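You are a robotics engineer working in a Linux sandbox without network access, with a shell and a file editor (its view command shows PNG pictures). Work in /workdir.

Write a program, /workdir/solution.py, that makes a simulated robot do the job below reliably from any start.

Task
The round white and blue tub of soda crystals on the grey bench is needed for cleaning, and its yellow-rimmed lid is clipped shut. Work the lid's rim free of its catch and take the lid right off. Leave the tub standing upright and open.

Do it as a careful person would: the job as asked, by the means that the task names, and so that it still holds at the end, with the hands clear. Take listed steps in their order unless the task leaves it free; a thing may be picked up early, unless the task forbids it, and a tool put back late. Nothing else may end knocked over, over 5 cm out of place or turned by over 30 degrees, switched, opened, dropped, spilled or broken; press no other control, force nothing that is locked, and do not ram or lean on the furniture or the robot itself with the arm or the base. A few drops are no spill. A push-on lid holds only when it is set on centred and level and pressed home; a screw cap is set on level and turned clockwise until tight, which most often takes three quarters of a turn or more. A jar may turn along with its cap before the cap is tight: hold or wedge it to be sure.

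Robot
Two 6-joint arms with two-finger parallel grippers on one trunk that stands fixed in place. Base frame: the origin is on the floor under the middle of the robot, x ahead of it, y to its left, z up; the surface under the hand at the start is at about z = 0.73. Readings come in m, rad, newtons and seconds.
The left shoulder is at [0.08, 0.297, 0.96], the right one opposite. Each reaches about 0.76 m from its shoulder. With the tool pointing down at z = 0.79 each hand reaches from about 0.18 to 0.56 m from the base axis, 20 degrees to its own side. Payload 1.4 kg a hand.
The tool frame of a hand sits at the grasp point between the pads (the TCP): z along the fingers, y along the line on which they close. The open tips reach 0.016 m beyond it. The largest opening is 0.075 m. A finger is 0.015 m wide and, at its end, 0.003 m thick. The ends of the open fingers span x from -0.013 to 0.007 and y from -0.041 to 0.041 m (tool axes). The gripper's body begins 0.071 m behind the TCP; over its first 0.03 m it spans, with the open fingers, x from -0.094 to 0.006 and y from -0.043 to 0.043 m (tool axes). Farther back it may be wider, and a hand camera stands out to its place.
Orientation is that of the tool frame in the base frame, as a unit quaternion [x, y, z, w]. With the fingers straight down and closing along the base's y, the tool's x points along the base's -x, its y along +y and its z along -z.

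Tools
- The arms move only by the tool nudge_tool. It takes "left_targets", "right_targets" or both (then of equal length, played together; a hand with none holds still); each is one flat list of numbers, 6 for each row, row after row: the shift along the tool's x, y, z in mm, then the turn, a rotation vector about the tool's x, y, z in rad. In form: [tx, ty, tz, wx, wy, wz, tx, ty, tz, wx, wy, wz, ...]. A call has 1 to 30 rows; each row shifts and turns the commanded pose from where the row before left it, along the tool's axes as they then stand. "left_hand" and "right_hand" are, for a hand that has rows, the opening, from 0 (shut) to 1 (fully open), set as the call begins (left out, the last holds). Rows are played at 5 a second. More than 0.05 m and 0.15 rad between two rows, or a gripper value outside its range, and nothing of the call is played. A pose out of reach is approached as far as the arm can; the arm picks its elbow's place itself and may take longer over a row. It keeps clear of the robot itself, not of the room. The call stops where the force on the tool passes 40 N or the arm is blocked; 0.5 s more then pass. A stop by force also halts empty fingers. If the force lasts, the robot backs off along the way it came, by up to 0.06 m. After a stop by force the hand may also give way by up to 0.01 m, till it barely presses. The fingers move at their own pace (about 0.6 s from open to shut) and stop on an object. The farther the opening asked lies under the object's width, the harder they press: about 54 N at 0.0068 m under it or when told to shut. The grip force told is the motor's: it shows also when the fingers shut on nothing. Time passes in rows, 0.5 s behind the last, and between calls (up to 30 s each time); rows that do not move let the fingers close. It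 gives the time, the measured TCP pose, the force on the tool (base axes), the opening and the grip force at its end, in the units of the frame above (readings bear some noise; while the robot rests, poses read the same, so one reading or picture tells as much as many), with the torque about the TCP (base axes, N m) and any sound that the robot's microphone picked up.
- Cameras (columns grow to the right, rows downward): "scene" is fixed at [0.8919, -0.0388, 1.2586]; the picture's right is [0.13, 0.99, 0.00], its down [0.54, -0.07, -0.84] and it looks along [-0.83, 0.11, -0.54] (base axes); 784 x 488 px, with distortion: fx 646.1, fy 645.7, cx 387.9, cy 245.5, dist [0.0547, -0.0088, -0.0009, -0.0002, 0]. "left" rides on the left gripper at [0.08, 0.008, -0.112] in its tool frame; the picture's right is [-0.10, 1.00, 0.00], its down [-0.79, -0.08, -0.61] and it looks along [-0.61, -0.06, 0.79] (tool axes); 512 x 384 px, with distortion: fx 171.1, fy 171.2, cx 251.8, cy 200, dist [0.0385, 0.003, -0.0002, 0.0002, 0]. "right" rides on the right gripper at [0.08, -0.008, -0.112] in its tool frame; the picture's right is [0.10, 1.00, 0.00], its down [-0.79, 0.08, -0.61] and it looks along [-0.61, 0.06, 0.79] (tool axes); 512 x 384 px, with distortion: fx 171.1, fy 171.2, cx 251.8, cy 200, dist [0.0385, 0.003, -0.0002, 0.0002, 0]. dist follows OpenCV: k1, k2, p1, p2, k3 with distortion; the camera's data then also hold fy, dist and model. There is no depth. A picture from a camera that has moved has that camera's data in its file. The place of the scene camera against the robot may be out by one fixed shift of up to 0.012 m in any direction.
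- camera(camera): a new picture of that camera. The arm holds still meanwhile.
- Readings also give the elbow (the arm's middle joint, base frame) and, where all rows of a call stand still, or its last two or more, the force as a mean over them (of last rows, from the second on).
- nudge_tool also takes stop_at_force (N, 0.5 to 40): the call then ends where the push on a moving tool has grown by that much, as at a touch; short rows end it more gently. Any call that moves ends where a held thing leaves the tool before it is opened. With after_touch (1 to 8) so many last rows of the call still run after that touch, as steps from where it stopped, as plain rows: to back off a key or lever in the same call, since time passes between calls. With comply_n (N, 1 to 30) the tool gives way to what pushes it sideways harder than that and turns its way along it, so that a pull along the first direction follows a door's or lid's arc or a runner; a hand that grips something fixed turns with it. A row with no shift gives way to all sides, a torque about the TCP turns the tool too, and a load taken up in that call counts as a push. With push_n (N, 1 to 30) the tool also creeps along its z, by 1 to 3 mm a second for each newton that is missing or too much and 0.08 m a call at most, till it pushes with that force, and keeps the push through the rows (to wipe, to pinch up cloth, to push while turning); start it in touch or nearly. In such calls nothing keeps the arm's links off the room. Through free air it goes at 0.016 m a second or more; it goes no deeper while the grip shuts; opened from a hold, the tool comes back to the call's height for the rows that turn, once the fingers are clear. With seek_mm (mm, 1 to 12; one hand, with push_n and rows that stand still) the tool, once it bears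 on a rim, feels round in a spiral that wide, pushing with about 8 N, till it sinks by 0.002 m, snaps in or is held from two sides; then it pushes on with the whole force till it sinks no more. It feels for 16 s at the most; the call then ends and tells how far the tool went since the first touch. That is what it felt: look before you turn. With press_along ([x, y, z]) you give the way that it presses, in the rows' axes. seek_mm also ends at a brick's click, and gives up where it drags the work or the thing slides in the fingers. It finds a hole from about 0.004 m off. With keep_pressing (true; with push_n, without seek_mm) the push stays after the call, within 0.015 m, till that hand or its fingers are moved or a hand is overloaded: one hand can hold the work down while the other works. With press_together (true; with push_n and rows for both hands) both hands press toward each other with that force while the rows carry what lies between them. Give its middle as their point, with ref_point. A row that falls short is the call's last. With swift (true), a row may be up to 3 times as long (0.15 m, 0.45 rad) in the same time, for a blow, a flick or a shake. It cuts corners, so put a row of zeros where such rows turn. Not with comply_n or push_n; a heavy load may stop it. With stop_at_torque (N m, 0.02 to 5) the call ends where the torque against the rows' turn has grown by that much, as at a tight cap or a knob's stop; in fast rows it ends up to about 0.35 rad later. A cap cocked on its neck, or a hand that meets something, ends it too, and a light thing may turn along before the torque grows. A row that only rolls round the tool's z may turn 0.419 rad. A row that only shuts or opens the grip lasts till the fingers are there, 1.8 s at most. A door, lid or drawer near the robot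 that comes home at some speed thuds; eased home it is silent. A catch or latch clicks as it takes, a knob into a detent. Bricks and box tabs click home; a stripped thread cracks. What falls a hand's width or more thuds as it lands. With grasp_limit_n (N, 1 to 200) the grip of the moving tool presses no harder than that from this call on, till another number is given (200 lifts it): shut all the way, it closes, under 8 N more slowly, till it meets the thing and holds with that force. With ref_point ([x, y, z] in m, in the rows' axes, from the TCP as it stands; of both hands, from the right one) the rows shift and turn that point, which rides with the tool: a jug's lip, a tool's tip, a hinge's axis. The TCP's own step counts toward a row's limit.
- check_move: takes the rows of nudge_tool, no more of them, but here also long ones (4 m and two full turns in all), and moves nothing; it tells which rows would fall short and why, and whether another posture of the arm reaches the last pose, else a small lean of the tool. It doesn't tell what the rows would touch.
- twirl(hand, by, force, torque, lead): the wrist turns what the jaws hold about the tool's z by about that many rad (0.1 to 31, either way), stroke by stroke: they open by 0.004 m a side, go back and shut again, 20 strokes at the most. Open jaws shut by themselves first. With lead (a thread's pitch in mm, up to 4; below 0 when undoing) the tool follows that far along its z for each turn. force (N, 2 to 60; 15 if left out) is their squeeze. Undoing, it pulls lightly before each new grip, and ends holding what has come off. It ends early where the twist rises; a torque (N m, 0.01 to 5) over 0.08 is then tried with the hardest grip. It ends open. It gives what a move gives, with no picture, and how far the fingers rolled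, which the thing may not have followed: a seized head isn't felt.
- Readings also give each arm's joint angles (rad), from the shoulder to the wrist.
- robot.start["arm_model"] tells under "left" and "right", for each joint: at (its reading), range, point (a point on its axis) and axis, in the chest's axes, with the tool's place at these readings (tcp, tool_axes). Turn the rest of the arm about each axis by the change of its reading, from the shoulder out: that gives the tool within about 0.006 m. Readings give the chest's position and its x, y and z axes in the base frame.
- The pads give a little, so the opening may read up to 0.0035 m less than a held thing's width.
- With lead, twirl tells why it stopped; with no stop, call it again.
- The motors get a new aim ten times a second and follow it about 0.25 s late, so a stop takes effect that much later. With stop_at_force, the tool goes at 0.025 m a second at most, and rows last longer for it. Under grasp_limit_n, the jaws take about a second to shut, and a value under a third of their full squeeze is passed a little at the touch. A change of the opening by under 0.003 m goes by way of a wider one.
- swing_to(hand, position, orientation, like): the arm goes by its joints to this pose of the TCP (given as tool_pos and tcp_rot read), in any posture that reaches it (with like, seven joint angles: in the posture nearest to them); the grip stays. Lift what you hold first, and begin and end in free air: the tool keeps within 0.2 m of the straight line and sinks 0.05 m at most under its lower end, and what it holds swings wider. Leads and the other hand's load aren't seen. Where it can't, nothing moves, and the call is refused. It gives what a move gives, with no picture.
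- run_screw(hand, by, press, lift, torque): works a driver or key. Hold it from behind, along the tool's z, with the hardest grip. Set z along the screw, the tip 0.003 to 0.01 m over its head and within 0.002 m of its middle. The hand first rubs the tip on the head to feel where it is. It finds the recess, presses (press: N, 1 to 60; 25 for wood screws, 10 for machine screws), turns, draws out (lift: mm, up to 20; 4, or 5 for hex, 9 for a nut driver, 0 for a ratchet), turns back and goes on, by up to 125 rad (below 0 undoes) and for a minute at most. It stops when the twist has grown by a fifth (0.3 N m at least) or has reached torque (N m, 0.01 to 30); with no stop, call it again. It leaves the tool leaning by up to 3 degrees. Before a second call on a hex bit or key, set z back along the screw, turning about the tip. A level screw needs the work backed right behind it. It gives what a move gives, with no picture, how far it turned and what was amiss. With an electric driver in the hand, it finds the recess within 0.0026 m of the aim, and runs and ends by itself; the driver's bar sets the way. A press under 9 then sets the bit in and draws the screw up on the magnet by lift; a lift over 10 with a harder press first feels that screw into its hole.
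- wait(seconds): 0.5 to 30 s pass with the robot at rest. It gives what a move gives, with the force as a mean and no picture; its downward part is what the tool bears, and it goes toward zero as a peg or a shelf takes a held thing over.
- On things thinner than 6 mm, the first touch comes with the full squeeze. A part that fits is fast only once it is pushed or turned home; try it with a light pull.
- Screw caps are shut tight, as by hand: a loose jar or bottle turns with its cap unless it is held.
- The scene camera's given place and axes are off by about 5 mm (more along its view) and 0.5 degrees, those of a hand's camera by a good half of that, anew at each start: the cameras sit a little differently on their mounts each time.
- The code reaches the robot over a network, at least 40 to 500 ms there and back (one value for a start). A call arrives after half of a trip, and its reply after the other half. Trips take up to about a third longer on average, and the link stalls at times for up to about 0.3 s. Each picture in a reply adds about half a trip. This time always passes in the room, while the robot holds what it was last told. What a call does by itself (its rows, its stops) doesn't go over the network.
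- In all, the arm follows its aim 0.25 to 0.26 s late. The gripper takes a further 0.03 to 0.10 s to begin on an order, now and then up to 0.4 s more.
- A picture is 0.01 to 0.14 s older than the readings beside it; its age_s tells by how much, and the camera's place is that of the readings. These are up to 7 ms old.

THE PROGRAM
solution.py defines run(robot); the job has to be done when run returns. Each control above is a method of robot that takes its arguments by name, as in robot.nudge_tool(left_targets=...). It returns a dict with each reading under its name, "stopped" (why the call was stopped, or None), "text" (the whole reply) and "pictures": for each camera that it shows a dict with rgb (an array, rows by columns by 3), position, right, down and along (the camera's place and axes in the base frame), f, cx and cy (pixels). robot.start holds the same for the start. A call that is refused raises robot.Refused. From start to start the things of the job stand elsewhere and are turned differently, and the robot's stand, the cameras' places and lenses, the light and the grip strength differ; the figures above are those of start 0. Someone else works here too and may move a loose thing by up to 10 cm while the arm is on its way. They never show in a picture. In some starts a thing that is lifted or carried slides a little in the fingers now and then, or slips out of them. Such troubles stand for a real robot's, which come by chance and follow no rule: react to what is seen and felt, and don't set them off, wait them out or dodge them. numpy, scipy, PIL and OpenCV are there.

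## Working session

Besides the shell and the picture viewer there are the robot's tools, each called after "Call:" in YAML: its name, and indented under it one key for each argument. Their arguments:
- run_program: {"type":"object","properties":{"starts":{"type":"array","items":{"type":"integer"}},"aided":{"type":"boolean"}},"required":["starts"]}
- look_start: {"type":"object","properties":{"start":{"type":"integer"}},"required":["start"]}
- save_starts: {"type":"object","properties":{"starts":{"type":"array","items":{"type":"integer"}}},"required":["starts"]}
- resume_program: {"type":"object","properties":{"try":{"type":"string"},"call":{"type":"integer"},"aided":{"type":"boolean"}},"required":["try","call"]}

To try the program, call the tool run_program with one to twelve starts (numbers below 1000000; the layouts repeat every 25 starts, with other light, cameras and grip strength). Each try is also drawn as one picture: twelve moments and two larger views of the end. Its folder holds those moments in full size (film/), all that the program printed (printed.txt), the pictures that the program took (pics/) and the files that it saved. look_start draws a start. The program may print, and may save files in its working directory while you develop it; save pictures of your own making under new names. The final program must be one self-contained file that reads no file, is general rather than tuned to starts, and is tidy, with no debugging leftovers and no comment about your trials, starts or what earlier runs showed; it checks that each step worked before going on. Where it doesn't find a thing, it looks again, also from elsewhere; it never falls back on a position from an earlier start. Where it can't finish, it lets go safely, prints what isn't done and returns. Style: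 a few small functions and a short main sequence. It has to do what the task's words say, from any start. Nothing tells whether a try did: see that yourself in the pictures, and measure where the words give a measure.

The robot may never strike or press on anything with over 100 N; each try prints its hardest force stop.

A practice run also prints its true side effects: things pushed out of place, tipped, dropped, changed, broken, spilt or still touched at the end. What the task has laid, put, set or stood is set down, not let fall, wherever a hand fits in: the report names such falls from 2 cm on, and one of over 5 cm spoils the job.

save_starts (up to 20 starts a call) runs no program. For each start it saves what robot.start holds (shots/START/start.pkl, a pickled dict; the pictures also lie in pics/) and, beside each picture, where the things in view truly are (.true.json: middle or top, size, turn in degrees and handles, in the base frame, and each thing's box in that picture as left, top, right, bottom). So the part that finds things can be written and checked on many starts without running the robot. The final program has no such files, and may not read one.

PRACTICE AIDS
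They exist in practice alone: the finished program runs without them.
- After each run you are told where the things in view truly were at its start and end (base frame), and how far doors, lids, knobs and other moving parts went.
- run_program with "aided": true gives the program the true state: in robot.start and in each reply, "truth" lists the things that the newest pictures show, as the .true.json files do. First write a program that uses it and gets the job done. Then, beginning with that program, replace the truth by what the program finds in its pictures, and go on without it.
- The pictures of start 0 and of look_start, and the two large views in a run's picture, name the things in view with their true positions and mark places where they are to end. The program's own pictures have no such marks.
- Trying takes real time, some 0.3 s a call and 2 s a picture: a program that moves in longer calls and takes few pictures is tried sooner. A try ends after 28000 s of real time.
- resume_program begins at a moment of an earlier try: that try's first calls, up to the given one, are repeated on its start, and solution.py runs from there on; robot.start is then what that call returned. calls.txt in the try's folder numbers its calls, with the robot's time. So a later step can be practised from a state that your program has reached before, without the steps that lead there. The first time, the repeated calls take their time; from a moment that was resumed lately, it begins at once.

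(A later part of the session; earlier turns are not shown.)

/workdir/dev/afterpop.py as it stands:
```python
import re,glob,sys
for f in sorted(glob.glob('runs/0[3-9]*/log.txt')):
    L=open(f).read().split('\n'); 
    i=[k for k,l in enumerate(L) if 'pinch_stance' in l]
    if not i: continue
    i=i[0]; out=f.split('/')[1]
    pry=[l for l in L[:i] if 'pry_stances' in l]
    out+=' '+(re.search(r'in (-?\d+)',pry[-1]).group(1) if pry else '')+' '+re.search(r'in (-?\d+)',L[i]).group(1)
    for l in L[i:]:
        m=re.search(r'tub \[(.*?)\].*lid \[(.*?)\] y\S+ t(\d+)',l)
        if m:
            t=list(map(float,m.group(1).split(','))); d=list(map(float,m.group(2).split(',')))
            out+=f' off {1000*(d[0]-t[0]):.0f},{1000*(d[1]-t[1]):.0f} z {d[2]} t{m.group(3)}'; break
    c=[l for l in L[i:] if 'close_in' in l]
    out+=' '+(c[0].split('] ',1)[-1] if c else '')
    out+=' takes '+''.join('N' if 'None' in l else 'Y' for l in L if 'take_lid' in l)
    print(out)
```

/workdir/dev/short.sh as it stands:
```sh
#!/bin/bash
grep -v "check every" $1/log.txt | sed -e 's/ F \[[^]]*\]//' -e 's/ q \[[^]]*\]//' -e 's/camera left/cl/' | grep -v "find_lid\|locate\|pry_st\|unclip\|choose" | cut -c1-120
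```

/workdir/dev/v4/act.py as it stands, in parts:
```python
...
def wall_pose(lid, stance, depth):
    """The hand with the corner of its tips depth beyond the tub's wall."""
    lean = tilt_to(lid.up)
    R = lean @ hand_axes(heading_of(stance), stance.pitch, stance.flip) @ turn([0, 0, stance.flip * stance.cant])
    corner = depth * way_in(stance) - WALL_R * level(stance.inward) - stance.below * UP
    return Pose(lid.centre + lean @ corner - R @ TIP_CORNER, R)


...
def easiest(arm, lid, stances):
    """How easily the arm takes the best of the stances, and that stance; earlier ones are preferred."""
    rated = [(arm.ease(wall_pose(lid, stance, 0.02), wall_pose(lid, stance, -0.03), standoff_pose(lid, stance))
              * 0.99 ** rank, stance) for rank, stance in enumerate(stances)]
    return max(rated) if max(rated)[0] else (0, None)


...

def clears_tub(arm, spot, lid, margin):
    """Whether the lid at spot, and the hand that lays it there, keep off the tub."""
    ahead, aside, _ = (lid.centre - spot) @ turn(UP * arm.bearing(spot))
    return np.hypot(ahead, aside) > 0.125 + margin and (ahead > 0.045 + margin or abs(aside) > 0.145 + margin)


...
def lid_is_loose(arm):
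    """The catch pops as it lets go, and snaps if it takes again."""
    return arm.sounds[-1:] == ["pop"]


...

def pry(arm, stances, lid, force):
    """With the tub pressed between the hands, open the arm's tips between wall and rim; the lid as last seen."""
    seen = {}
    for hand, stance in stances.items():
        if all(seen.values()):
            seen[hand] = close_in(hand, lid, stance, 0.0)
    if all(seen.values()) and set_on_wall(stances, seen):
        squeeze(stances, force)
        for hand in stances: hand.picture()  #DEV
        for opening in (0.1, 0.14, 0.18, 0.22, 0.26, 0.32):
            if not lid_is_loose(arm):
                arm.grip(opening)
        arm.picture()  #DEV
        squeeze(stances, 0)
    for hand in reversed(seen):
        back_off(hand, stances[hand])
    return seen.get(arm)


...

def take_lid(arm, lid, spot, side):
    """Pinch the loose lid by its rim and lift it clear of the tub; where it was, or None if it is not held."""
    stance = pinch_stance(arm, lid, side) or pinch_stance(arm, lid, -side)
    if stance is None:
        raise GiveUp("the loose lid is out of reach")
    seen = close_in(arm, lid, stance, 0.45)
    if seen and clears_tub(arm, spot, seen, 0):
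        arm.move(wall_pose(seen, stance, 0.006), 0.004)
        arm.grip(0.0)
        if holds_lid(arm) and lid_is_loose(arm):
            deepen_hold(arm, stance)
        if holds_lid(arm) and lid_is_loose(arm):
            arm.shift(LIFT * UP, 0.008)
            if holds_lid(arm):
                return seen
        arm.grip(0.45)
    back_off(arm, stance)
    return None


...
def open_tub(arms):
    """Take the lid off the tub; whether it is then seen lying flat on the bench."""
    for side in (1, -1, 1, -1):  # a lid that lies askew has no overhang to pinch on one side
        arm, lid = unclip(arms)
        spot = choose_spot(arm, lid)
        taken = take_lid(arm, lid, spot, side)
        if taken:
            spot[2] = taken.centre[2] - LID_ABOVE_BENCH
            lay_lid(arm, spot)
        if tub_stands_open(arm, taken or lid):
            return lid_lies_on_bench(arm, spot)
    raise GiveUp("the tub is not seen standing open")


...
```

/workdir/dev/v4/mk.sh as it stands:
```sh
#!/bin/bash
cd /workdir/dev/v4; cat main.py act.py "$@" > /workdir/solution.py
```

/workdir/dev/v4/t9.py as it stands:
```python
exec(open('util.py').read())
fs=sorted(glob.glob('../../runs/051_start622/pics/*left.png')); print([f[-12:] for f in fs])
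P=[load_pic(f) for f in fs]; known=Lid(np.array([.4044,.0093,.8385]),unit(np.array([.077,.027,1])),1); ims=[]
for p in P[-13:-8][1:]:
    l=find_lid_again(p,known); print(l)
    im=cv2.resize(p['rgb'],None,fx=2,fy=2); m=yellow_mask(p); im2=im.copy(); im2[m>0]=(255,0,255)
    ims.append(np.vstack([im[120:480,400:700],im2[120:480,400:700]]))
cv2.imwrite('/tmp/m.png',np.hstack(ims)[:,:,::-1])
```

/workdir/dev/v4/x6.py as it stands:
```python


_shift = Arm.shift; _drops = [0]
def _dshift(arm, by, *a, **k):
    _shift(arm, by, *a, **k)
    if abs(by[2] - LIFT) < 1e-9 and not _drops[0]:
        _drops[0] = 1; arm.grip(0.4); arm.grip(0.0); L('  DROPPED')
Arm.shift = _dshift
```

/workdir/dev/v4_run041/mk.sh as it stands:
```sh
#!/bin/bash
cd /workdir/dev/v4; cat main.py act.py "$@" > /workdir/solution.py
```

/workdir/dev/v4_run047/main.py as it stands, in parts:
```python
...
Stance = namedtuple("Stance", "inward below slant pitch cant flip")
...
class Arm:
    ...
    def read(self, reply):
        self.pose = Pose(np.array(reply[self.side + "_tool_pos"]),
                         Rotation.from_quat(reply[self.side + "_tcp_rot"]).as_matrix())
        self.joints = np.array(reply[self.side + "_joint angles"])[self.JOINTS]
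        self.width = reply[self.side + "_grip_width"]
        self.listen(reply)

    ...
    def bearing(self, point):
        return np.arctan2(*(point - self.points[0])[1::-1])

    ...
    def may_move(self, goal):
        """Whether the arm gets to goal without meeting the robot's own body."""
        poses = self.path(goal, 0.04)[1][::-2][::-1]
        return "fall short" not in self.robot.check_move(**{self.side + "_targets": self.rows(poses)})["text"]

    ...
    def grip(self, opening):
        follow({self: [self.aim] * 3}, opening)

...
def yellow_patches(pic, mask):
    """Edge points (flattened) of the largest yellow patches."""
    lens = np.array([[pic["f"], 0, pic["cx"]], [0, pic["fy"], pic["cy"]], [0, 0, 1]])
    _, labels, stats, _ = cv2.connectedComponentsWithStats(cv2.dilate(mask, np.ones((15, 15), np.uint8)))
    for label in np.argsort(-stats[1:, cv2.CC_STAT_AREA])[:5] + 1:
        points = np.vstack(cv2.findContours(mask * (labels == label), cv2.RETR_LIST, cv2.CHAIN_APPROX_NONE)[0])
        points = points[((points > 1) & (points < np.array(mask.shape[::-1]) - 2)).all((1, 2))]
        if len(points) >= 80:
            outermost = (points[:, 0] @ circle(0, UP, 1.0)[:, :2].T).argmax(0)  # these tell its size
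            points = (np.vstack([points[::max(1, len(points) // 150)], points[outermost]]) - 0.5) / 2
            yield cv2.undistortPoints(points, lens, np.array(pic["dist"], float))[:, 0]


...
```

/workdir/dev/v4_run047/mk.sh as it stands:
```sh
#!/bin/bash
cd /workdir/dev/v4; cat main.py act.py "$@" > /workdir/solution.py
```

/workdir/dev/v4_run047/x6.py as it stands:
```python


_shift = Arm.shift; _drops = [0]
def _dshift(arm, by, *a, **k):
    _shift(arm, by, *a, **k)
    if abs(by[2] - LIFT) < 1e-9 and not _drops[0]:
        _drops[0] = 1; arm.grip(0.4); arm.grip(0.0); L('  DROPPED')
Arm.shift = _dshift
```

View /tmp/m.png

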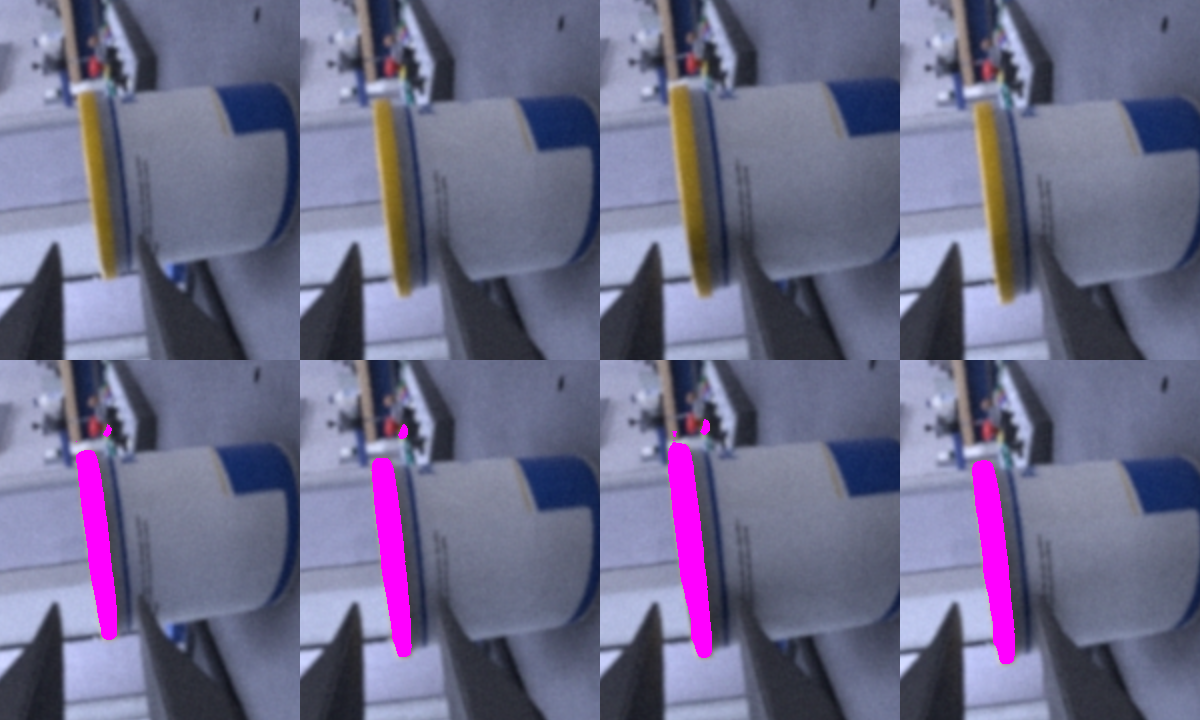

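```bash
cd /workdir/dev/v4; cat t7.py; (time python3 t7.py) > /tmp/t7_before.txt 2>&1; python3 - <<'E'
s=open('main.py').read()
a="""        points = np.vstack(cv2.findContours(mask * (labels == label), cv2.RETR_LIST, cv2.CHAIN_APPROX_NONE)[0])
"""
b="""        outlines = cv2.findContours(mask * (labels == label), cv2.RETR_LIST, cv2.CHAIN_APPROX_NONE)[0]
        points = np.vstack([outline for outline in outlines if len(outline) > 0.12 * max(map(len, outlines))])
"""
assert a in s
open('main.py','w').write(s.replace(a,b))
E
python3 t9.py | tail -4; python3 t7.py > /tmp/t7_after.txt 2>&1; tail -12 /tmp/t7_before.txt; tail -8 /tmp/t7_after.txt
```

```text
exec(open('util.py').read())
if len(sys.argv)>1: exec(open(sys.argv[1]).read())
from multiprocessing import Pool
import re
def f(a):
    fn,c=a; l=find_lid(load_pic(fn)); return (np.nan,0) if l is None else (np.linalg.norm(l.centre[:2]-c[:2])*1000,l.score)
def truth(r):
    m=re.search(r'lid \[(.*?)\]',open(r+'/log.txt').read()); return np.array(m.group(1).split(','),float)
groups={}
groups['scene']=[]
for s in range(40):
    t=json.load(open(glob.glob(f'../../shots/{s}/pics/*scene.true.json')[0])); t=t['things'] if isinstance(t,dict) else t
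    t=[x for x in t if x['name']=='lid']
    if t: groups['scene'].append((glob.glob(f'../../shots/{s}/pics/*scene.png')[0],np.array(t[0]['centre'])))
groups['12']=[(x,truth('../../runs/021_start12')) for x in sorted(glob.glob('../../runs/021_start12/pics/*left.png'))[1:]]
groups['21']=[(x,truth('../../runs/028_start21')) for x in sorted(glob.glob('../../runs/028_start21/pics/*left.png'))[1:16]]
groups['first']=[(sorted(glob.glob(r+'/pics/*left.png'))[1],truth(r)) for r in sorted(glob.glob('../../runs/02[12]_*'))]
groups['last']=[(sorted(glob.glob(r+'/pics/*left.png'))[-1],truth(r)) for r in sorted(glob.glob('../../runs/021_start[268]')+glob.glob('../../runs/021_start2[24]')+glob.glob('../../runs/022_*'))]
for k,g in groups.items():
    with Pool(2) as P: r=np.array(P.map(f,g))
    print(k,' '.join(f'{d:.0f}/{s*100:.0f}' for d,s in r))
Lid(centre=array([0.404, 0.008, 0.841]), up=array([0.079, 0.03 , 0.996]), score=np.float64(0.9790721129601614))
Lid(centre=array([0.404, 0.008, 0.84 ]), up=array([0.08 , 0.02 , 0.997]), score=np.float64(0.9755874971480721))
Lid(centre=array([0.403, 0.009, 0.841]), up=array([0.074, 0.017, 0.997]), score=np.float64(0.8947825794442824))
Lid(centre=array([0.405, 0.01 , 0.841]), up=array([0.073, 0.029, 0.997]), score=np.float64(0.9717948717948718))
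scene 19/79 5/81 7/78 32/54 11/57 7/79 12/77 8/77 9/79 5/81 6/83 19/67 11/61 13/81 8/82 9/78 10/77 17/94 1/88 7/76 2/77 18/78 10/78 8/80 15/77 5/72 5/79 12/75 13/80 12/93 3/78 6/79 14/81 3/76 18/84 8/83 5/77 9/79 6/72 5/90
12 10/52 nan/0 3/71 8/52
21 2/70 1/80 4/94 nan/0 9/85 6/96 5/96 5/96 52/90 4/93 6/98 14/43 8/73 6/97 5/88
first 20/90 4/82 10/52 23/54 8/68 13/69 14/92 15/80 5/69 12/74 4/57 12/72 30/60 4/79 14/92 15/88 4/74
last nan/0 11/85 5/85 13/85 4/93 45/89 9/85 28/92 14/84 22/89

real	0m12.912s
user	0m22.960s
sys	0m1.200s
scene 19/79 5/81 7/78 32/54 11/57 7/79 12/77 8/77 9/79 5/81 6/83 19/72 12/66 13/81 8/82 9/78 10/77 17/94 1/88 7/76 2/77 18/78 10/78 8/80 15/77 5/72 5/79 12/75 13/80 12/93 3/78 6/79 14/81 3/76 18/84 8/83 5/77 9/79 6/72 5/90
12 10/52 nan/0 3/74 8/51
21 3/73 1/84 4/94 nan/0 9/85 6/96 5/96 5/96 52/90 4/93 6/98 14/43 9/76 6/97 5/88
first 20/90 4/82 10/52 23/54 8/68 13/69 14/92 15/80 5/69 12/74 4/57 12/72 30/60 4/79 14/92 15/88 4/74
last nan/0 11/85 5/85 13/85 4/93 45/89 9/85 28/92 14/84 22/89
```

```bash
cd /workdir/dev/v4; cat > x10.py <<'E'


_ps = pinch_stance
def pinch_stance(arm, lid, side): return _ps(arm, lid, -side)
E
./mk.sh log.py x10.py
```

```text
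(no output)
```

Call:
run_program:
  starts: [610,616,624,600,647]
  aided: true

```text
start 610: the program ran to its end; ended at 163 s after 101 calls; force stops 0; side effects: none; picture: runs/052_start610/film.png
truly, at the start (base frame, m): soda crystals tub middle [0.624, 0.184, 0.784], turned -62.0 degrees; lid middle [0.624, 0.184, 0.836], turned -62.0 degrees; aluminium blank middle [0.541, -0.251, 0.771], turned -135.0 degrees; aluminium blank middle [0.601, -0.191, 0.771], turned -135.0 degrees; light switch middle [0.405, -0.412, 0.782], turned to 60.0 degrees (shut 0.0, open 60.0); blank rack middle [0.588, -0.239, 0.741], turned -135.0 degrees
truly, at the end (base frame, m): soda crystals tub middle [0.628, 0.184, 0.784], turned -60.0 degrees; vice switch middle [0.356, -0.462, 0.782], turned to 0.0 degrees (shut 0.0, open 60.0); light switch middle [0.405, -0.412, 0.782], turned to 60.0 degrees (shut 0.0, open 60.0); program switch middle [0.303, -0.515, 0.782], turned to 0.0 degrees (shut 0.0, open 60.0); main switch middle [0.456, -0.467, 0.795], turned to 90.0 degrees (shut 0.0, open 90.0); table button middle [0.253, -0.567, 0.775], slid to -0.0 (shut 0.0, open 0.004); lid middle [0.554, 0.029, 0.735], turned -110.0 degrees; reset button middle [0.221, -0.598, 0.775], slid to -0.0 (shut 0.0, open 0.004); stop button middle [0.189, -0.63, 0.775], slid to -0.0 (shut 0.0, open 0.004); aluminium blank middle [0.541, -0.251, 0.771], turned -135.0 degrees; start button middle [0.157, -0.662, 0.775], slid to -0.0 (shut 0.0, open 0.004); emergency stop middle [0.211, -0.708, 0.807], slid to 0.0 (shut 0.0, open 0.008); aluminium blank middle [0.601, -0.191, 0.771], turned -135.0 degrees; blank rack middle [0.588, -0.239, 0.741], turned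 -135.0 degrees; aluminium blank middle [0.636, -0.227, 0.771], turned -135.0 degrees; milled heart middle [0.757, -0.071, 0.743], turned -138.0 degrees
truly, parts that move: light switch turns from 0 (shut) to 60 (open) degrees: 60 at the start, 60 to 60 on the way, 60 at the end; vice switch turns from 0 (shut) to 60 (open) degrees: 0 at the start, 0 to 0 on the way, 0 at the end; program switch turns from 0 (shut) to 60 (open) degrees: 0 at the start, 0 to 0 on the way, 0 at the end; main switch turns from 0 (shut) to 90 (open) degrees: 90 at the start, 90 to 90 on the way, 90 at the end; table button slides from 0 (shut) to 4 (open) mm: -0 at the start, -0 to -0 on the way, -0 at the end; reset button slides from 0 (shut) to 4 (open) mm: -0 at the start, -0 to -0 on the way, -0 at the end; stop button slides from 0 (shut) to 4 (open) mm: -0 at the start, -0 to -0 on the way, -0 at the end; start button slides from 0 (shut) to 4 (open) mm: -0 at the start, -0 to -0 on the way, -0 at the end
The tub stands open; its lid lies on the bench.

start 616: the program ran to its end; ended at 166 s after 90 calls; force stops 0; side effects: none; picture: runs/052_start616/film.png
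truly, at the start (base frame, m): soda crystals tub middle [0.496, 0.03, 0.784], turned -169.0 degrees; light switch middle [0.37, -0.448, 0.782], turned to 60.0 degrees (shut 0.0, open 60.0); lid middle [0.496, 0.03, 0.836], turned -169.0 degrees; vice switch middle [0.32, -0.497, 0.782], turned to 0.0 degrees (shut 0.0, open 60.0); aluminium blank middle [0.495, -0.297, 0.771], turned -135.0 degrees; main switch middle [0.42, -0.502, 0.795], turned to 90.0 degrees (shut 0.0, open 90.0); program switch middle [0.267, -0.55, 0.782], turned to 0.0 degrees (shut 0.0, open 60.0); aluminium blank middle [0.555, -0.237, 0.771], turned -135.0 degrees; blank rack middle [0.542, -0.285, 0.741], turned -135.0 degrees; aluminium blank middle [0.59, -0.273, 0.771], turned -135.0 degrees; table button middle [0.217, -0.602, 0.775], slid to -0.0 (shut 0.0, open 0.004)
truly, at the end (base frame, m): soda crystals tub middle [0.499, 0.025, 0.784], turned -171.0 degrees; light switch middle [0.37, -0.448, 0.782], turned to 60.0 degrees (shut 0.0, open 60.0); vice switch middle [0.32, -0.497, 0.782], turned to 0.0 degrees (shut 0.0, open 60.0); main switch middle [0.42, -0.502, 0.795], turned to 90.0 degrees (shut 0.0, open 90.0); program switch middle [0.267, -0.55, 0.782], turned to 0.0 degrees (shut 0.0, open 60.0); lid middle [0.427, -0.139, 0.735], turned -149.0 degrees; table button middle [0.217, -0.602, 0.775], slid to -0.0 (shut 0.0, open 0.004); aluminium blank middle [0.495, -0.297, 0.771], turned -135.0 degrees; reset button middle [0.186, -0.634, 0.775], slid to -0.0 (shut 0.0, open 0.004); blank rack middle [0.542, -0.285, 0.741], turned -135.0 degrees; stop button middle [0.154, -0.666, 0.775], slid to -0.0 (shut 0.0, open 0.004); aluminium blank middle [0.555, -0.237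, 0.771], turned -135.0 degrees; aluminium blank middle [0.59, -0.273, 0.771], turned -135.0 degrees; emergency stop middle [0.175, -0.744, 0.807], slid to 0.0 (shut 0.0, open 0.008); start button middle [0.122, -0.697, 0.775], slid to -0.0 (shut 0.0, open 0.004)
truly, parts that move: light switch turns from 0 (shut) to 60 (open) degrees: 60 at the start, 60 to 60 on the way, 60 at the end; vice switch turns from 0 (shut) to 60 (open) degrees: 0 at the start, 0 to 0 on the way, 0 at the end; main switch turns from 0 (shut) to 90 (open) degrees: 90 at the start, 90 to 90 on the way, 90 at the end; program switch turns from 0 (shut) to 60 (open) degrees: 0 at the start, 0 to 0 on the way, 0 at the end; table button slides from 0 (shut) to 4 (open) mm: -0 at the start, -0 to -0 on the way, -0 at the end; reset button slides from 0 (shut) to 4 (open) mm: -0 at the start, -0 to -0 on the way, -0 at the end; stop button slides from 0 (shut) to 4 (open) mm: -0 at the start, -0 to -0 on the way, -0 at the end; emergency stop slides from 0 (shut) to 8 (open) mm: 0 at the start, 0 to 0 on the way, 0 at the end
The tub stands open; its lid lies on the bench.

start 624: the program ran to its end; ended at 104 s after 70 calls; force stops 0; side effects: none; picture: runs/052_start624/film.png
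truly, at the start (base frame, m): soda crystals tub middle [0.658, -0.146, 0.784], turned -144.0 degrees; light switch middle [0.441, -0.448, 0.782], turned to 60.0 degrees (shut 0.0, open 60.0); vice switch middle [0.391, -0.497, 0.782], turned to 0.0 degrees (shut 0.0, open 60.0); program switch middle [0.338, -0.55, 0.782], turned to 0.0 degrees (shut 0.0, open 60.0); main switch middle [0.491, -0.502, 0.795], turned to 90.0 degrees (shut 0.0, open 90.0); lid middle [0.658, -0.146, 0.836], turned -144.0 degrees; table button middle [0.288, -0.602, 0.775], slid to -0.0 (shut 0.0, open 0.004); aluminium blank middle [0.629, -0.42, 0.771], turned -135.0 degrees; reset button middle [0.256, -0.634, 0.775], slid to -0.0 (shut 0.0, open 0.004)
truly, at the end (base frame, m): soda crystals tub middle [0.663, -0.149, 0.784], turned -143.0 degrees; vice switch middle [0.391, -0.497, 0.782], turned to 0.0 degrees (shut 0.0, open 60.0); light switch middle [0.441, -0.448, 0.782], turned to 60.0 degrees (shut 0.0, open 60.0); program switch middle [0.338, -0.55, 0.782], turned to 0.0 degrees (shut 0.0, open 60.0); main switch middle [0.491, -0.502, 0.795], turned to 90.0 degrees (shut 0.0, open 90.0); table button middle [0.288, -0.602, 0.775], slid to -0.0 (shut 0.0, open 0.004); reset button middle [0.256, -0.634, 0.775], slid to -0.0 (shut 0.0, open 0.004); lid middle [0.722, 0.015, 0.735], turned -164.0 degrees; stop button middle [0.225, -0.666, 0.775], slid to -0.0 (shut 0.0, open 0.004); start button middle [0.193, -0.697, 0.775], slid to -0.0 (shut 0.0, open 0.004); emergency stop middle [0.246, -0.744, 0.807], slid to 0.0 (shut 0.0, open 0.008); aluminium blank middle [0.629, -0.42, 0.771], turned -135.0 degrees
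truly, parts that move: light switch turns from 0 (shut) to 60 (open) degrees: 60 at the start, 60 to 60 on the way, 60 at the end; vice switch turns from 0 (shut) to 60 (open) degrees: 0 at the start, 0 to 0 on the way, 0 at the end; program switch turns from 0 (shut) to 60 (open) degrees: 0 at the start, 0 to 0 on the way, 0 at the end; main switch turns from 0 (shut) to 90 (open) degrees: 90 at the start, 90 to 90 on the way, 90 at the end; table button slides from 0 (shut) to 4 (open) mm: -0 at the start, -0 to -0 on the way, -0 at the end; reset button slides from 0 (shut) to 4 (open) mm: -0 at the start, -0 to -0 on the way, -0 at the end; stop button slides from 0 (shut) to 4 (open) mm: -0 at the start, -0 to -0 on the way, -0 at the end; start button slides from 0 (shut) to 4 (open) mm: -0 at the start, -0 to -0 on the way, -0 at the end
The tub stands open; its lid lies on the bench.

start 600: the program ran to its end; ended at 120 s after 68 calls; force stops 0; side effects: none; picture: runs/052_start600/film.png
truly, at the start (base frame, m): soda crystals tub middle [0.454, 0.066, 0.784], turned -94.0 degrees; lid middle [0.454, 0.066, 0.836], turned -94.0 degrees; chip brush middle [0.557, 0.15, 0.738], turned -86.0 degrees; milled heart middle [0.578, -0.056, 0.743], turned -86.0 degrees; milled heart middle [0.578, -0.122, 0.743], turned -93.0 degrees; parts tray middle [0.577, -0.12, 0.739], turned -89.0 degrees; aluminium blank middle [0.552, -0.317, 0.771], turned -90.0 degrees; aluminium blank middle [0.602, -0.317, 0.771], turned -90.0 degrees; blank rack middle [0.577, -0.36, 0.741], turned -90.0 degrees; aluminium blank middle [0.552, -0.402, 0.771], turned -90.0 degrees
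truly, at the end (base frame, m): soda crystals tub middle [0.453, 0.066, 0.784], turned -96.0 degrees; lid middle [0.383, -0.123, 0.735], turned -154.0 degrees; light switch middle [0.428, -0.555, 0.782], turned to 60.0 degrees (shut 0.0, open 60.0); main switch middle [0.502, -0.558, 0.795], turned to 90.0 degrees (shut 0.0, open 90.0); vice switch middle [0.428, -0.625, 0.782], turned to 0.0 degrees (shut 0.0, open 60.0); aluminium blank middle [0.552, -0.402, 0.771], turned -90.0 degrees; aluminium blank middle [0.552, -0.317, 0.771], turned -90.0 degrees; milled heart middle [0.578, -0.056, 0.743], turned -86.0 degrees; blank rack middle [0.577, -0.36, 0.741], turned -90.0 degrees; milled heart middle [0.578, -0.122, 0.743], turned -93.0 degrees; program switch middle [0.428, -0.7, 0.782], turned to 0.0 degrees (shut 0.0, open 60.0); aluminium blank middle [0.602, -0.317, 0.771], turned -90.0 degrees; parts tray middle [0.577, -0.12, 0.739], turned -89.0 degrees; chip brush middle [0.557, 0.15, 0.738], turned -86.0 degrees; table button middle [0.429, -0.772, 0.775], slid to -0.0 (shut 0.0, open 0.004)
truly, parts that move: light switch turns from 0 (shut) to 60 (open) degrees: 60 at the start, 60 to 60 on the way, 60 at the end; main switch turns from 0 (shut) to 90 (open) degrees: 90 at the start, 90 to 90 on the way, 90 at the end; vice switch turns from 0 (shut) to 60 (open) degrees: 0 at the start, 0 to 0 on the way, 0 at the end; program switch turns from 0 (shut) to 60 (open) degrees: 0 at the start, 0 to 0 on the way, 0 at the end; table button slides from 0 (shut) to 4 (open) mm: -0 at the start, -0 to -0 on the way, -0 at the end
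The tub stands open; its lid lies on the bench.

start 647: the program ran to its end; ended at 134 s after 146 calls; force stops 0; side effects: none; picture: runs/052_start647/film.png
truly, at the start (base frame, m): soda crystals tub middle [0.404, 0.008, 0.784], turned -58.0 degrees; lid middle [0.404, 0.008, 0.836], turned -58.0 degrees; milled heart middle [0.6, 0.094, 0.743], turned -86.0 degrees; milled heart middle [0.6, 0.028, 0.743], turned -93.0 degrees; parts tray middle [0.599, 0.03, 0.739], turned -89.0 degrees; aluminium blank middle [0.574, -0.168, 0.771], turned -90.0 degrees; chip brush middle [0.579, 0.3, 0.738], turned -86.0 degrees; aluminium blank middle [0.574, -0.253, 0.771], turned -90.0 degrees; aluminium blank middle [0.624, -0.168, 0.771], turned -90.0 degrees
truly, at the end (base frame, m): soda crystals tub middle [0.404, 0.01, 0.784], turned -61.0 degrees; light switch middle [0.478, -0.405, 0.782], turned to 60.0 degrees (shut 0.0, open 60.0); vice switch middle [0.478, -0.475, 0.782], turned to 0.0 degrees (shut 0.0, open 60.0); lid middle [0.366, -0.239, 0.735], turned -44.0 degrees; program switch middle [0.478, -0.55, 0.782], turned to 0.0 degrees (shut 0.0, open 60.0); main switch middle [0.552, -0.408, 0.795], turned to 90.0 degrees (shut 0.0, open 90.0); table button middle [0.479, -0.622, 0.775], slid to -0.0 (shut 0.0, open 0.004); aluminium blank middle [0.574, -0.168, 0.771], turned -90.0 degrees; aluminium blank middle [0.574, -0.253, 0.771], turned -90.0 degrees; reset button middle [0.479, -0.667, 0.775], slid to -0.0 (shut 0.0, open 0.004); aluminium blank middle [0.624, -0.168, 0.771], turned -90.0 degrees; stop button middle [0.479, -0.712, 0.775], slid to -0.0 (shut 0.0, open 0.004); blank rack middle [0.599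, -0.21, 0.741], turned -90.0 degrees; milled heart middle [0.6, 0.028, 0.743], turned -93.0 degrees; parts tray middle [0.599, 0.03, 0.739], turned -89.0 degrees; milled heart middle [0.6, 0.094, 0.743], turned -86.0 degrees
truly, parts that move: light switch turns from 0 (shut) to 60 (open) degrees: 60 at the start, 60 to 60 on the way, 60 at the end; vice switch turns from 0 (shut) to 60 (open) degrees: 0 at the start, 0 to 0 on the way, 0 at the end; program switch turns from 0 (shut) to 60 (open) degrees: 0 at the start, 0 to 0 on the way, 0 at the end; main switch turns from 0 (shut) to 90 (open) degrees: 90 at the start, 90 to 90 on the way, 90 at the end; table button slides from 0 (shut) to 4 (open) mm: -0 at the start, -0 to -0 on the way, -0 at the end; reset button slides from 0 (shut) to 4 (open) mm: -0 at the start, -0 to -0 on the way, -0 at the end; stop button slides from 0 (shut) to 4 (open) mm: -0 at the start, -0 to -0 on the way, -0 at the end
The tub stands open; its lid lies on the bench.
```

```bash
cd /workdir; python3 dev/afterpop.py | grep ^052; for r in runs/052_*; do echo $r; grep -h "pinch_stance\|stopped\|short" $r/log.txt | cut -c1-200; grep -h "moved" $r/log.txt | awk '{printf $2" "}'; echo; done
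```

```text
052_start600 -95 14 off 1,0 z 0.837 t0 [-0.033  0.068] 0.80) takes Y
052_start610 -85 33 off 0,1 z 0.837 t0 [-0.039  0.017] 0.96) takes Y
052_start616 -95 22 off 0,0 z 0.837 t0 [-0.007  0.058] 0.94) takes NY
052_start624 -75 8 off 0,0 z 0.837 t0 [ 0.003 -0.01 ] 0.96) takes Y
052_start647 -105 5 off 1,1 z 0.837 t0 [0.03 0.05] 0.87) takes NY
runs/052_start600
34 check left hand would fall short: row 7 (row 7: the arm would meet
  pinch_stance -> St(in 14 sl -11 p 12 c 0 -1)
39 t=70.2 l 4 rows [342.4  48.2 858.5] F [-0.1, 0.1, 4.1] w 0.034 0.1 q [ 1.07  0.66  2.74 -1.43  2.64  2.  ] left hand out of reach, approached as far as the arm can: row 4 (row 4: the arm would meet
6.4 3.4 3.3 1.2 5.0 3.8 
runs/052_start610
  pinch_stance -> St(in 33 sl -11 p 4 c 0 -1)
9.3 3.1 6.2 1.7 12.9 4.3 8.1 1.2 5.4 1.0 3.0 3.6 
runs/052_start616
  pinch_stance -> St(in 22 sl -11 p 4 c 0 -1)
39 t=75.6 l 4 rows [369.7  15.3 882.1] F [-3.2, 4.0, 6.9] w 0.0341 0.1 q [ 1.1   0.72  2.5  -1.43  2.86  1.81] left hand out of reach, approached as far as the arm can: row 3 (row 3: the arm would mee
41 t=77.9 l 8 rows [369.8  15.3 882.2] F [-1.9, 4.4, 6.3] w 0.0341 0.1 q [ 1.1   0.72  2.5  -1.43  2.86  1.81] left hand out of reach, approached as far as the arm can: row 1 (row 1: the arm would mee
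43 t=80.2 l 15 rows [369.8  15.2 882.2] F [-2.1, 2.7, 7.0] w 0.0341 0.0 q [ 1.1   0.72  2.5  -1.43  2.86  1.81] left hand out of reach, approached as far as the arm can: row 1 (row 1: the arm would me
  pinch_stance -> St(in -62 sl -11 p 0 c 0 -1)
80 t=149.1 l 3 rows [ 386.8 -114.4  797.5] F [0.2, 0.2, 0.8] w 0.03 0.1 q [ 0.79  0.97  2.16 -1.29  1.47  1.54] left hand out of reach, approached as far as the arm can: row 1 (row 1: the arm can't ta
3.9 1.1 7.3 4.7 0.7 2.8 0.6 10.5 3.1 
runs/052_start624
  pinch_stance -> St(in 8 sl -11 p 0 c 0 -1)
7.9 1.0 2.5 4.6 1.5 1.9 4.7 0.9 
runs/052_start647
38 check left hand would fall short: row 7, 8 (row 7: the arm would m
39 check left hand would fall short: row 7, 8 (row 7: the arm would m
40 check left hand would fall short: row 7, 8 (row 7: the arm would m
41 check left hand would fall short: row 7, 8 (row 7: the arm would m
42 check left hand would fall short: row 8 (row 8: the arm would meet
43 check left hand would fall short: row 6, 7, 8 (row 6: the arm woul
44 check left hand would fall short: row 7, 8 (row 7: the arm would m
45 check left hand would fall short: row 7, 8 (row 7: the arm would m
46 check left hand would fall short: row 8 (row 8: the arm would meet
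47 check left hand would fall short: row 6, 7, 8 (row 6: the arm woul
48 check left hand would fall short: row 7, 8 (row 7: the arm would m
49 check left hand would fall short: row 8 (row 8: the arm would meet
50 check left hand would fall short: row 7, 8 (row 7: the arm would m
51 check left hand would fall short: row 8 (row 8: the arm would meet
52 check left hand would fall short: row 7, 8 (row 7: the arm would m
53 check left hand would fall short: row 6, 7, 8 (row 6: the arm woul
55 check left hand would fall short: row 6, 7 (row 6: the arm would m
56 check left hand would fall short: row 7, 8 (row 7: the arm would m
57 check left hand would fall short: row 8 (row 8: the arm would meet
58 check left hand would fall short: row 7, 8 (row 7: the arm would m
59 check left hand would fall short: row 6, 7, 8 (row 6: the arm woul
61 check left hand would fall short: row 7 (row 7: the arm would meet
62 check left hand would fall short: row 7, 8 (row 7: the arm would m
64 check left hand would fall short: row 7 (row 7: the arm would meet
65 check left hand would fall short: row 8 (row 8: the arm would meet
66 check left hand would fall short: row 6, 7, 8 (row 6: the arm woul
67 check left hand would fall short: row 7, 8 (row 7: the arm would m
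  pinch_stance -> St(in 5 sl -11 p 12 c 0 -1)
70 t=62.2 l 21 rows [318.3  23.4 866.6] F [1.5, 0.2, 1.7] w 0.0341 0.1 q [ 1.    0.09  2.5  -0.21  2.21  1.2 ] left hand out of reach, approached as far as the arm can: row 12 (row 12: the arm would m
72 t=63.8 l 4 rows [318.2  23.4 866.5] F [1.4, -0.2, 2.4] w 0.0341 0.1 q [ 1.    0.09  2.5  -0.21  2.21  1.2 ] left hand out of reach, approached as far as the arm can: row 1 (row 1: the arm would mee
74 t=65.7 l 12 rows [318.2  23.5 866.5] F [1.0, 1.1, 1.2] w 0.0341 0.0 q [ 1.    0.09  2.5  -0.21  2.21  1.2 ] left hand out of reach, approached as far as the arm can: row 1 (row 1: the arm would mee
76 t=67.5 l 16 rows [318.1  23.5 866.4] F [0.6, 1.1, 0.9] w 0.0341 0.1 q [ 1.    0.09  2.5  -0.21  2.21  1.2 ] left hand out of reach, approached as far as the arm can: row 1 (row 1: the arm would mee
81 t=76.7 l 21 rows [326.  -50.7 870.2] F [-3.1, 7.2, -0.2] w 0.0 41.5 q [1.13 1.12 0.69 1.52 2.25 0.46] left hand out of reach, approached as far as the arm can: row 14 (row 14: joint 4 at its end (1
91 check left hand would fall short: row 7, 8 (row 7: the arm would m
92 check left hand would fall short: row 7, 8 (row 7: the arm would m
93 check left hand would fall short: row 7, 8 (row 7: the arm would m
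94 check left hand would fall short: row 7, 8 (row 7: the arm would m
95 check left hand would fall short: row 6, 7, 8 (row 6: the arm woul
96 check left hand would fall short: row 7, 8 (row 7: the arm would m
97 check left hand would fall short: row 8 (row 8: the arm would meet
98 check left hand would fall short: row 7, 8 (row 7: the arm would m
99 check left hand would fall short: row 6, 7, 8 (row 6: the arm woul
101 check left hand would fall short: row 7 (row 7: the arm would meet
102 check left hand would fall short: row 7, 8 (row 7: the arm would m
103 check left hand would fall short: row 8 (row 8: the arm would meet
104 check left hand would fall short: row 7, 8 (row 7: the arm would m
105 check left hand would fall short: row 6, 7, 8 (row 6: the arm woul
107 check left hand would fall short: row 7 (row 7: the arm would meet
108 check left hand would fall short: row 7, 8 (row 7: the arm would m
109 check left hand would fall short: row 8 (row 8: the arm would meet
110 check left hand would fall short: row 6, 7, 8 (row 6: the arm woul
111 check left hand would fall short: row 6, 7, 8 (row 6: the arm woul
112 check left hand would fall short: row 7, 8 (row 7: the arm would m
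  pinch_stance -> St(in -69 sl -11 p 4 c 0 -1)
5.4 3.8 3.1 0.8 1.5 0.4 5.4 2.0 
```

```bash
cd /workdir; dev/short.sh runs/052_start610 | sed -n '22,44p'; grep -A8 "^78 " runs/052_start616/log.txt | cut -c1-330
```

```text
  moved 6.2
14 t=25.7 l 5 rows [608.8 259.2 824.6] w 0.0 41.9
15 cl tub [0.624, 0.184, 0.784] y-62 t0 lid [0.624, 0.184, 0.836] y-62 t0
  geo gap 8.7 below 13.1 slant -24 lead 0.10 pitch 0.8 az -84 score 0.97
  moved 1.7
  close_in -> Lid([616.9 179.6 839.8] [-0.045  0.   ] 0.97)
16 camera right tub [0.624, 0.184, 0.784] y-62 t0 lid [0.624, 0.184, 0.836] y-62 t0
  geo gap 8.7 below 20.0 slant 64 lead -0.08 pitch 21.0 az 100 score 0.93
17 cl tub [0.624, 0.184, 0.784] y-62 t0 lid [0.624, 0.184, 0.836] y-62 t0
  geo gap 9.1 below 13.3 slant -24 lead 0.09 pitch 1.0 az -84 score 0.98
18 t=30.1 r 2 rows [614.  120.4 840.1] w 0.0 45.1
19 t=31.3 l 2 rows [610.3 251.5 825. ] w 0.0 41.0
20 t=33.9 l 10 rows [609.4 245.7 825.1] w 0.0 41.4 RF [-2.5, -7.4, 1.7]
21 camera right tub [0.624, 0.184, 0.784] y-62 t0 lid [0.624, 0.184, 0.836] y-62 t0
  geo gap -1.5 below 19.4 slant 64 lead -0.10 pitch 22.4 az 104 score 0.65
22 cl tub [0.624, 0.184, 0.784] y-62 t0 lid [0.624, 0.184, 0.836] y-62 t0
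  geo gap -0.8 below 13.3 slant -24 lead 0.10 pitch 0.2 az -85 score 0.98
23 t=36.8 l 3 rows [609.5 245.9 826.1] w 0.0081 0.7
24 t=38.0 l 3 rows [609.5 245.9 826.1] w 0.0105 0.0 heard: pop
25 cl tub [0.624, 0.184, 0.784] y-62 t0 lid [0.624, 0.183, 0.836] y-62 t1
  geo gap 0.1 below 13.2 slant -23 lead 0.10 pitch -0.0 az -84 score 0.93
26 t=41.5 l 10 rows [609.2 250.4 824.2] w 0.0108 0.0 RF [0.7, 0.4, 1.5] heard: snap
27 t=43.0 l 4 rows [600.  285.2 825.4] w 0.0108 0.1
78 t=146.7 l 6 rows [ 385.7 -113.6  793.6] F [-1.1, 2.3, 4.7] w 0.0082 59.1 q [ 0.79  0.98  2.17 -1.28  1.46  1.54]
79 camera left tub [0.499, 0.025, 0.784] y-171 t0 lid [0.429, -0.141, 0.756] y-149 t22
80 t=149.1 l 3 rows [ 386.8 -114.4  797.5] F [0.2, 0.2, 0.8] w 0.03 0.1 q [ 0.79  0.97  2.16 -1.29  1.47  1.54] left hand out of reach, approached as far as the arm can: row 1 (row 1: the arm can't take that pose from this posture; short by 0.0 m and 0.07 rad)
81 camera left tub [0.499, 0.025, 0.784] y-171 t0 lid [0.429, -0.141, 0.753] y-149 t18
82 t=151.5 l 3 rows [ 387.2 -115.8  771.6] F [-0.8, 0.8, -4.2] w 0.03 0.1 q [ 0.79  0.91  2.1  -0.94  1.49  1.52]
83 camera left tub [0.499, 0.025, 0.784] y-171 t0 lid [0.427, -0.14, 0.741] y-149 t7
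84 t=155.1 l 8 rows [359.9 -82.4 770.5] F [1.9, -3.7, -2.0] w 0.03 0.0 q [ 0.78  0.86  2.29 -1.08  1.47  1.52]
85 camera left tub [0.499, 0.025, 0.784] y-171 t0 lid [0.427, -0.139, 0.735] y-149 t0
  lay_lid -> None
```

```bash
cd /workdir/dev/v4; python3 - <<'E'
s=open('act.py').read()
def rep(a,b):
    global s
    assert s.count(a)==1,a
    s=s.replace(a,b)
i=s.index('def pinch_stance'); j=s.index('def clears_tub')
s=s[:i]+'''def pinch_stance(arm, lid, across):
    """A stance for pinching the rim: on the arm's own side or, if asked and possible, a quarter turn from there."""
    def easiest_of(*angles):
        return easiest(arm, lid, (
            Stance(arm.bearing(lid.centre) - arm.sign * away, -0.001, -0.19, pitch, 0, -arm.sign)
            for pitch, away in product(np.radians([0, 4, 8, 12, 16]), np.radians(angles))))[1]

    stance = across and easiest_of(-45, -35, -55, -25)
    if stance and arm.may_move(wall_pose(lid, stance, -0.03)):
        return stance
    return easiest_of(20, 30, 10, 40, 0, 50, 60)


'''+s[j:]
rep("pinch_stance(arm, lid, side) or pinch_stance(arm, lid, -side)","pinch_stance(arm, lid, across)")
rep("def take_lid(arm, lid, spot, side):","def take_lid(arm, lid, spot, across):")
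rep("for side in (1, -1, 1, -1):","for across in (False, True) * 2:")
rep("take_lid(arm, lid, spot, side)","take_lid(arm, lid, spot, across)")
rep('''        for opening in (0.1, 0.14, 0.18, 0.22, 0.26, 0.32):
            if not lid_is_loose(arm):
                arm.grip(opening)
''','''        spread_tips(arm)
''')
rep('''def pry(arm,''','''def spread_tips(arm):
    """Open the tips till the catch pops, and a little more: lifted far, the rim would come down on the brim."""
    for opening in (0.1, 0.14, 0.18, 0.22, 0.26, 0.32):
        arm.grip(opening)
        if lid_is_loose(arm):
            return arm.grip(opening + 0.06)


def pry(arm,''')
open('act.py','w').write(s)
E
sed -i 's/-side/not side/' x10.py; ./mk.sh log.py x6.py
```

```text
(no output)
```

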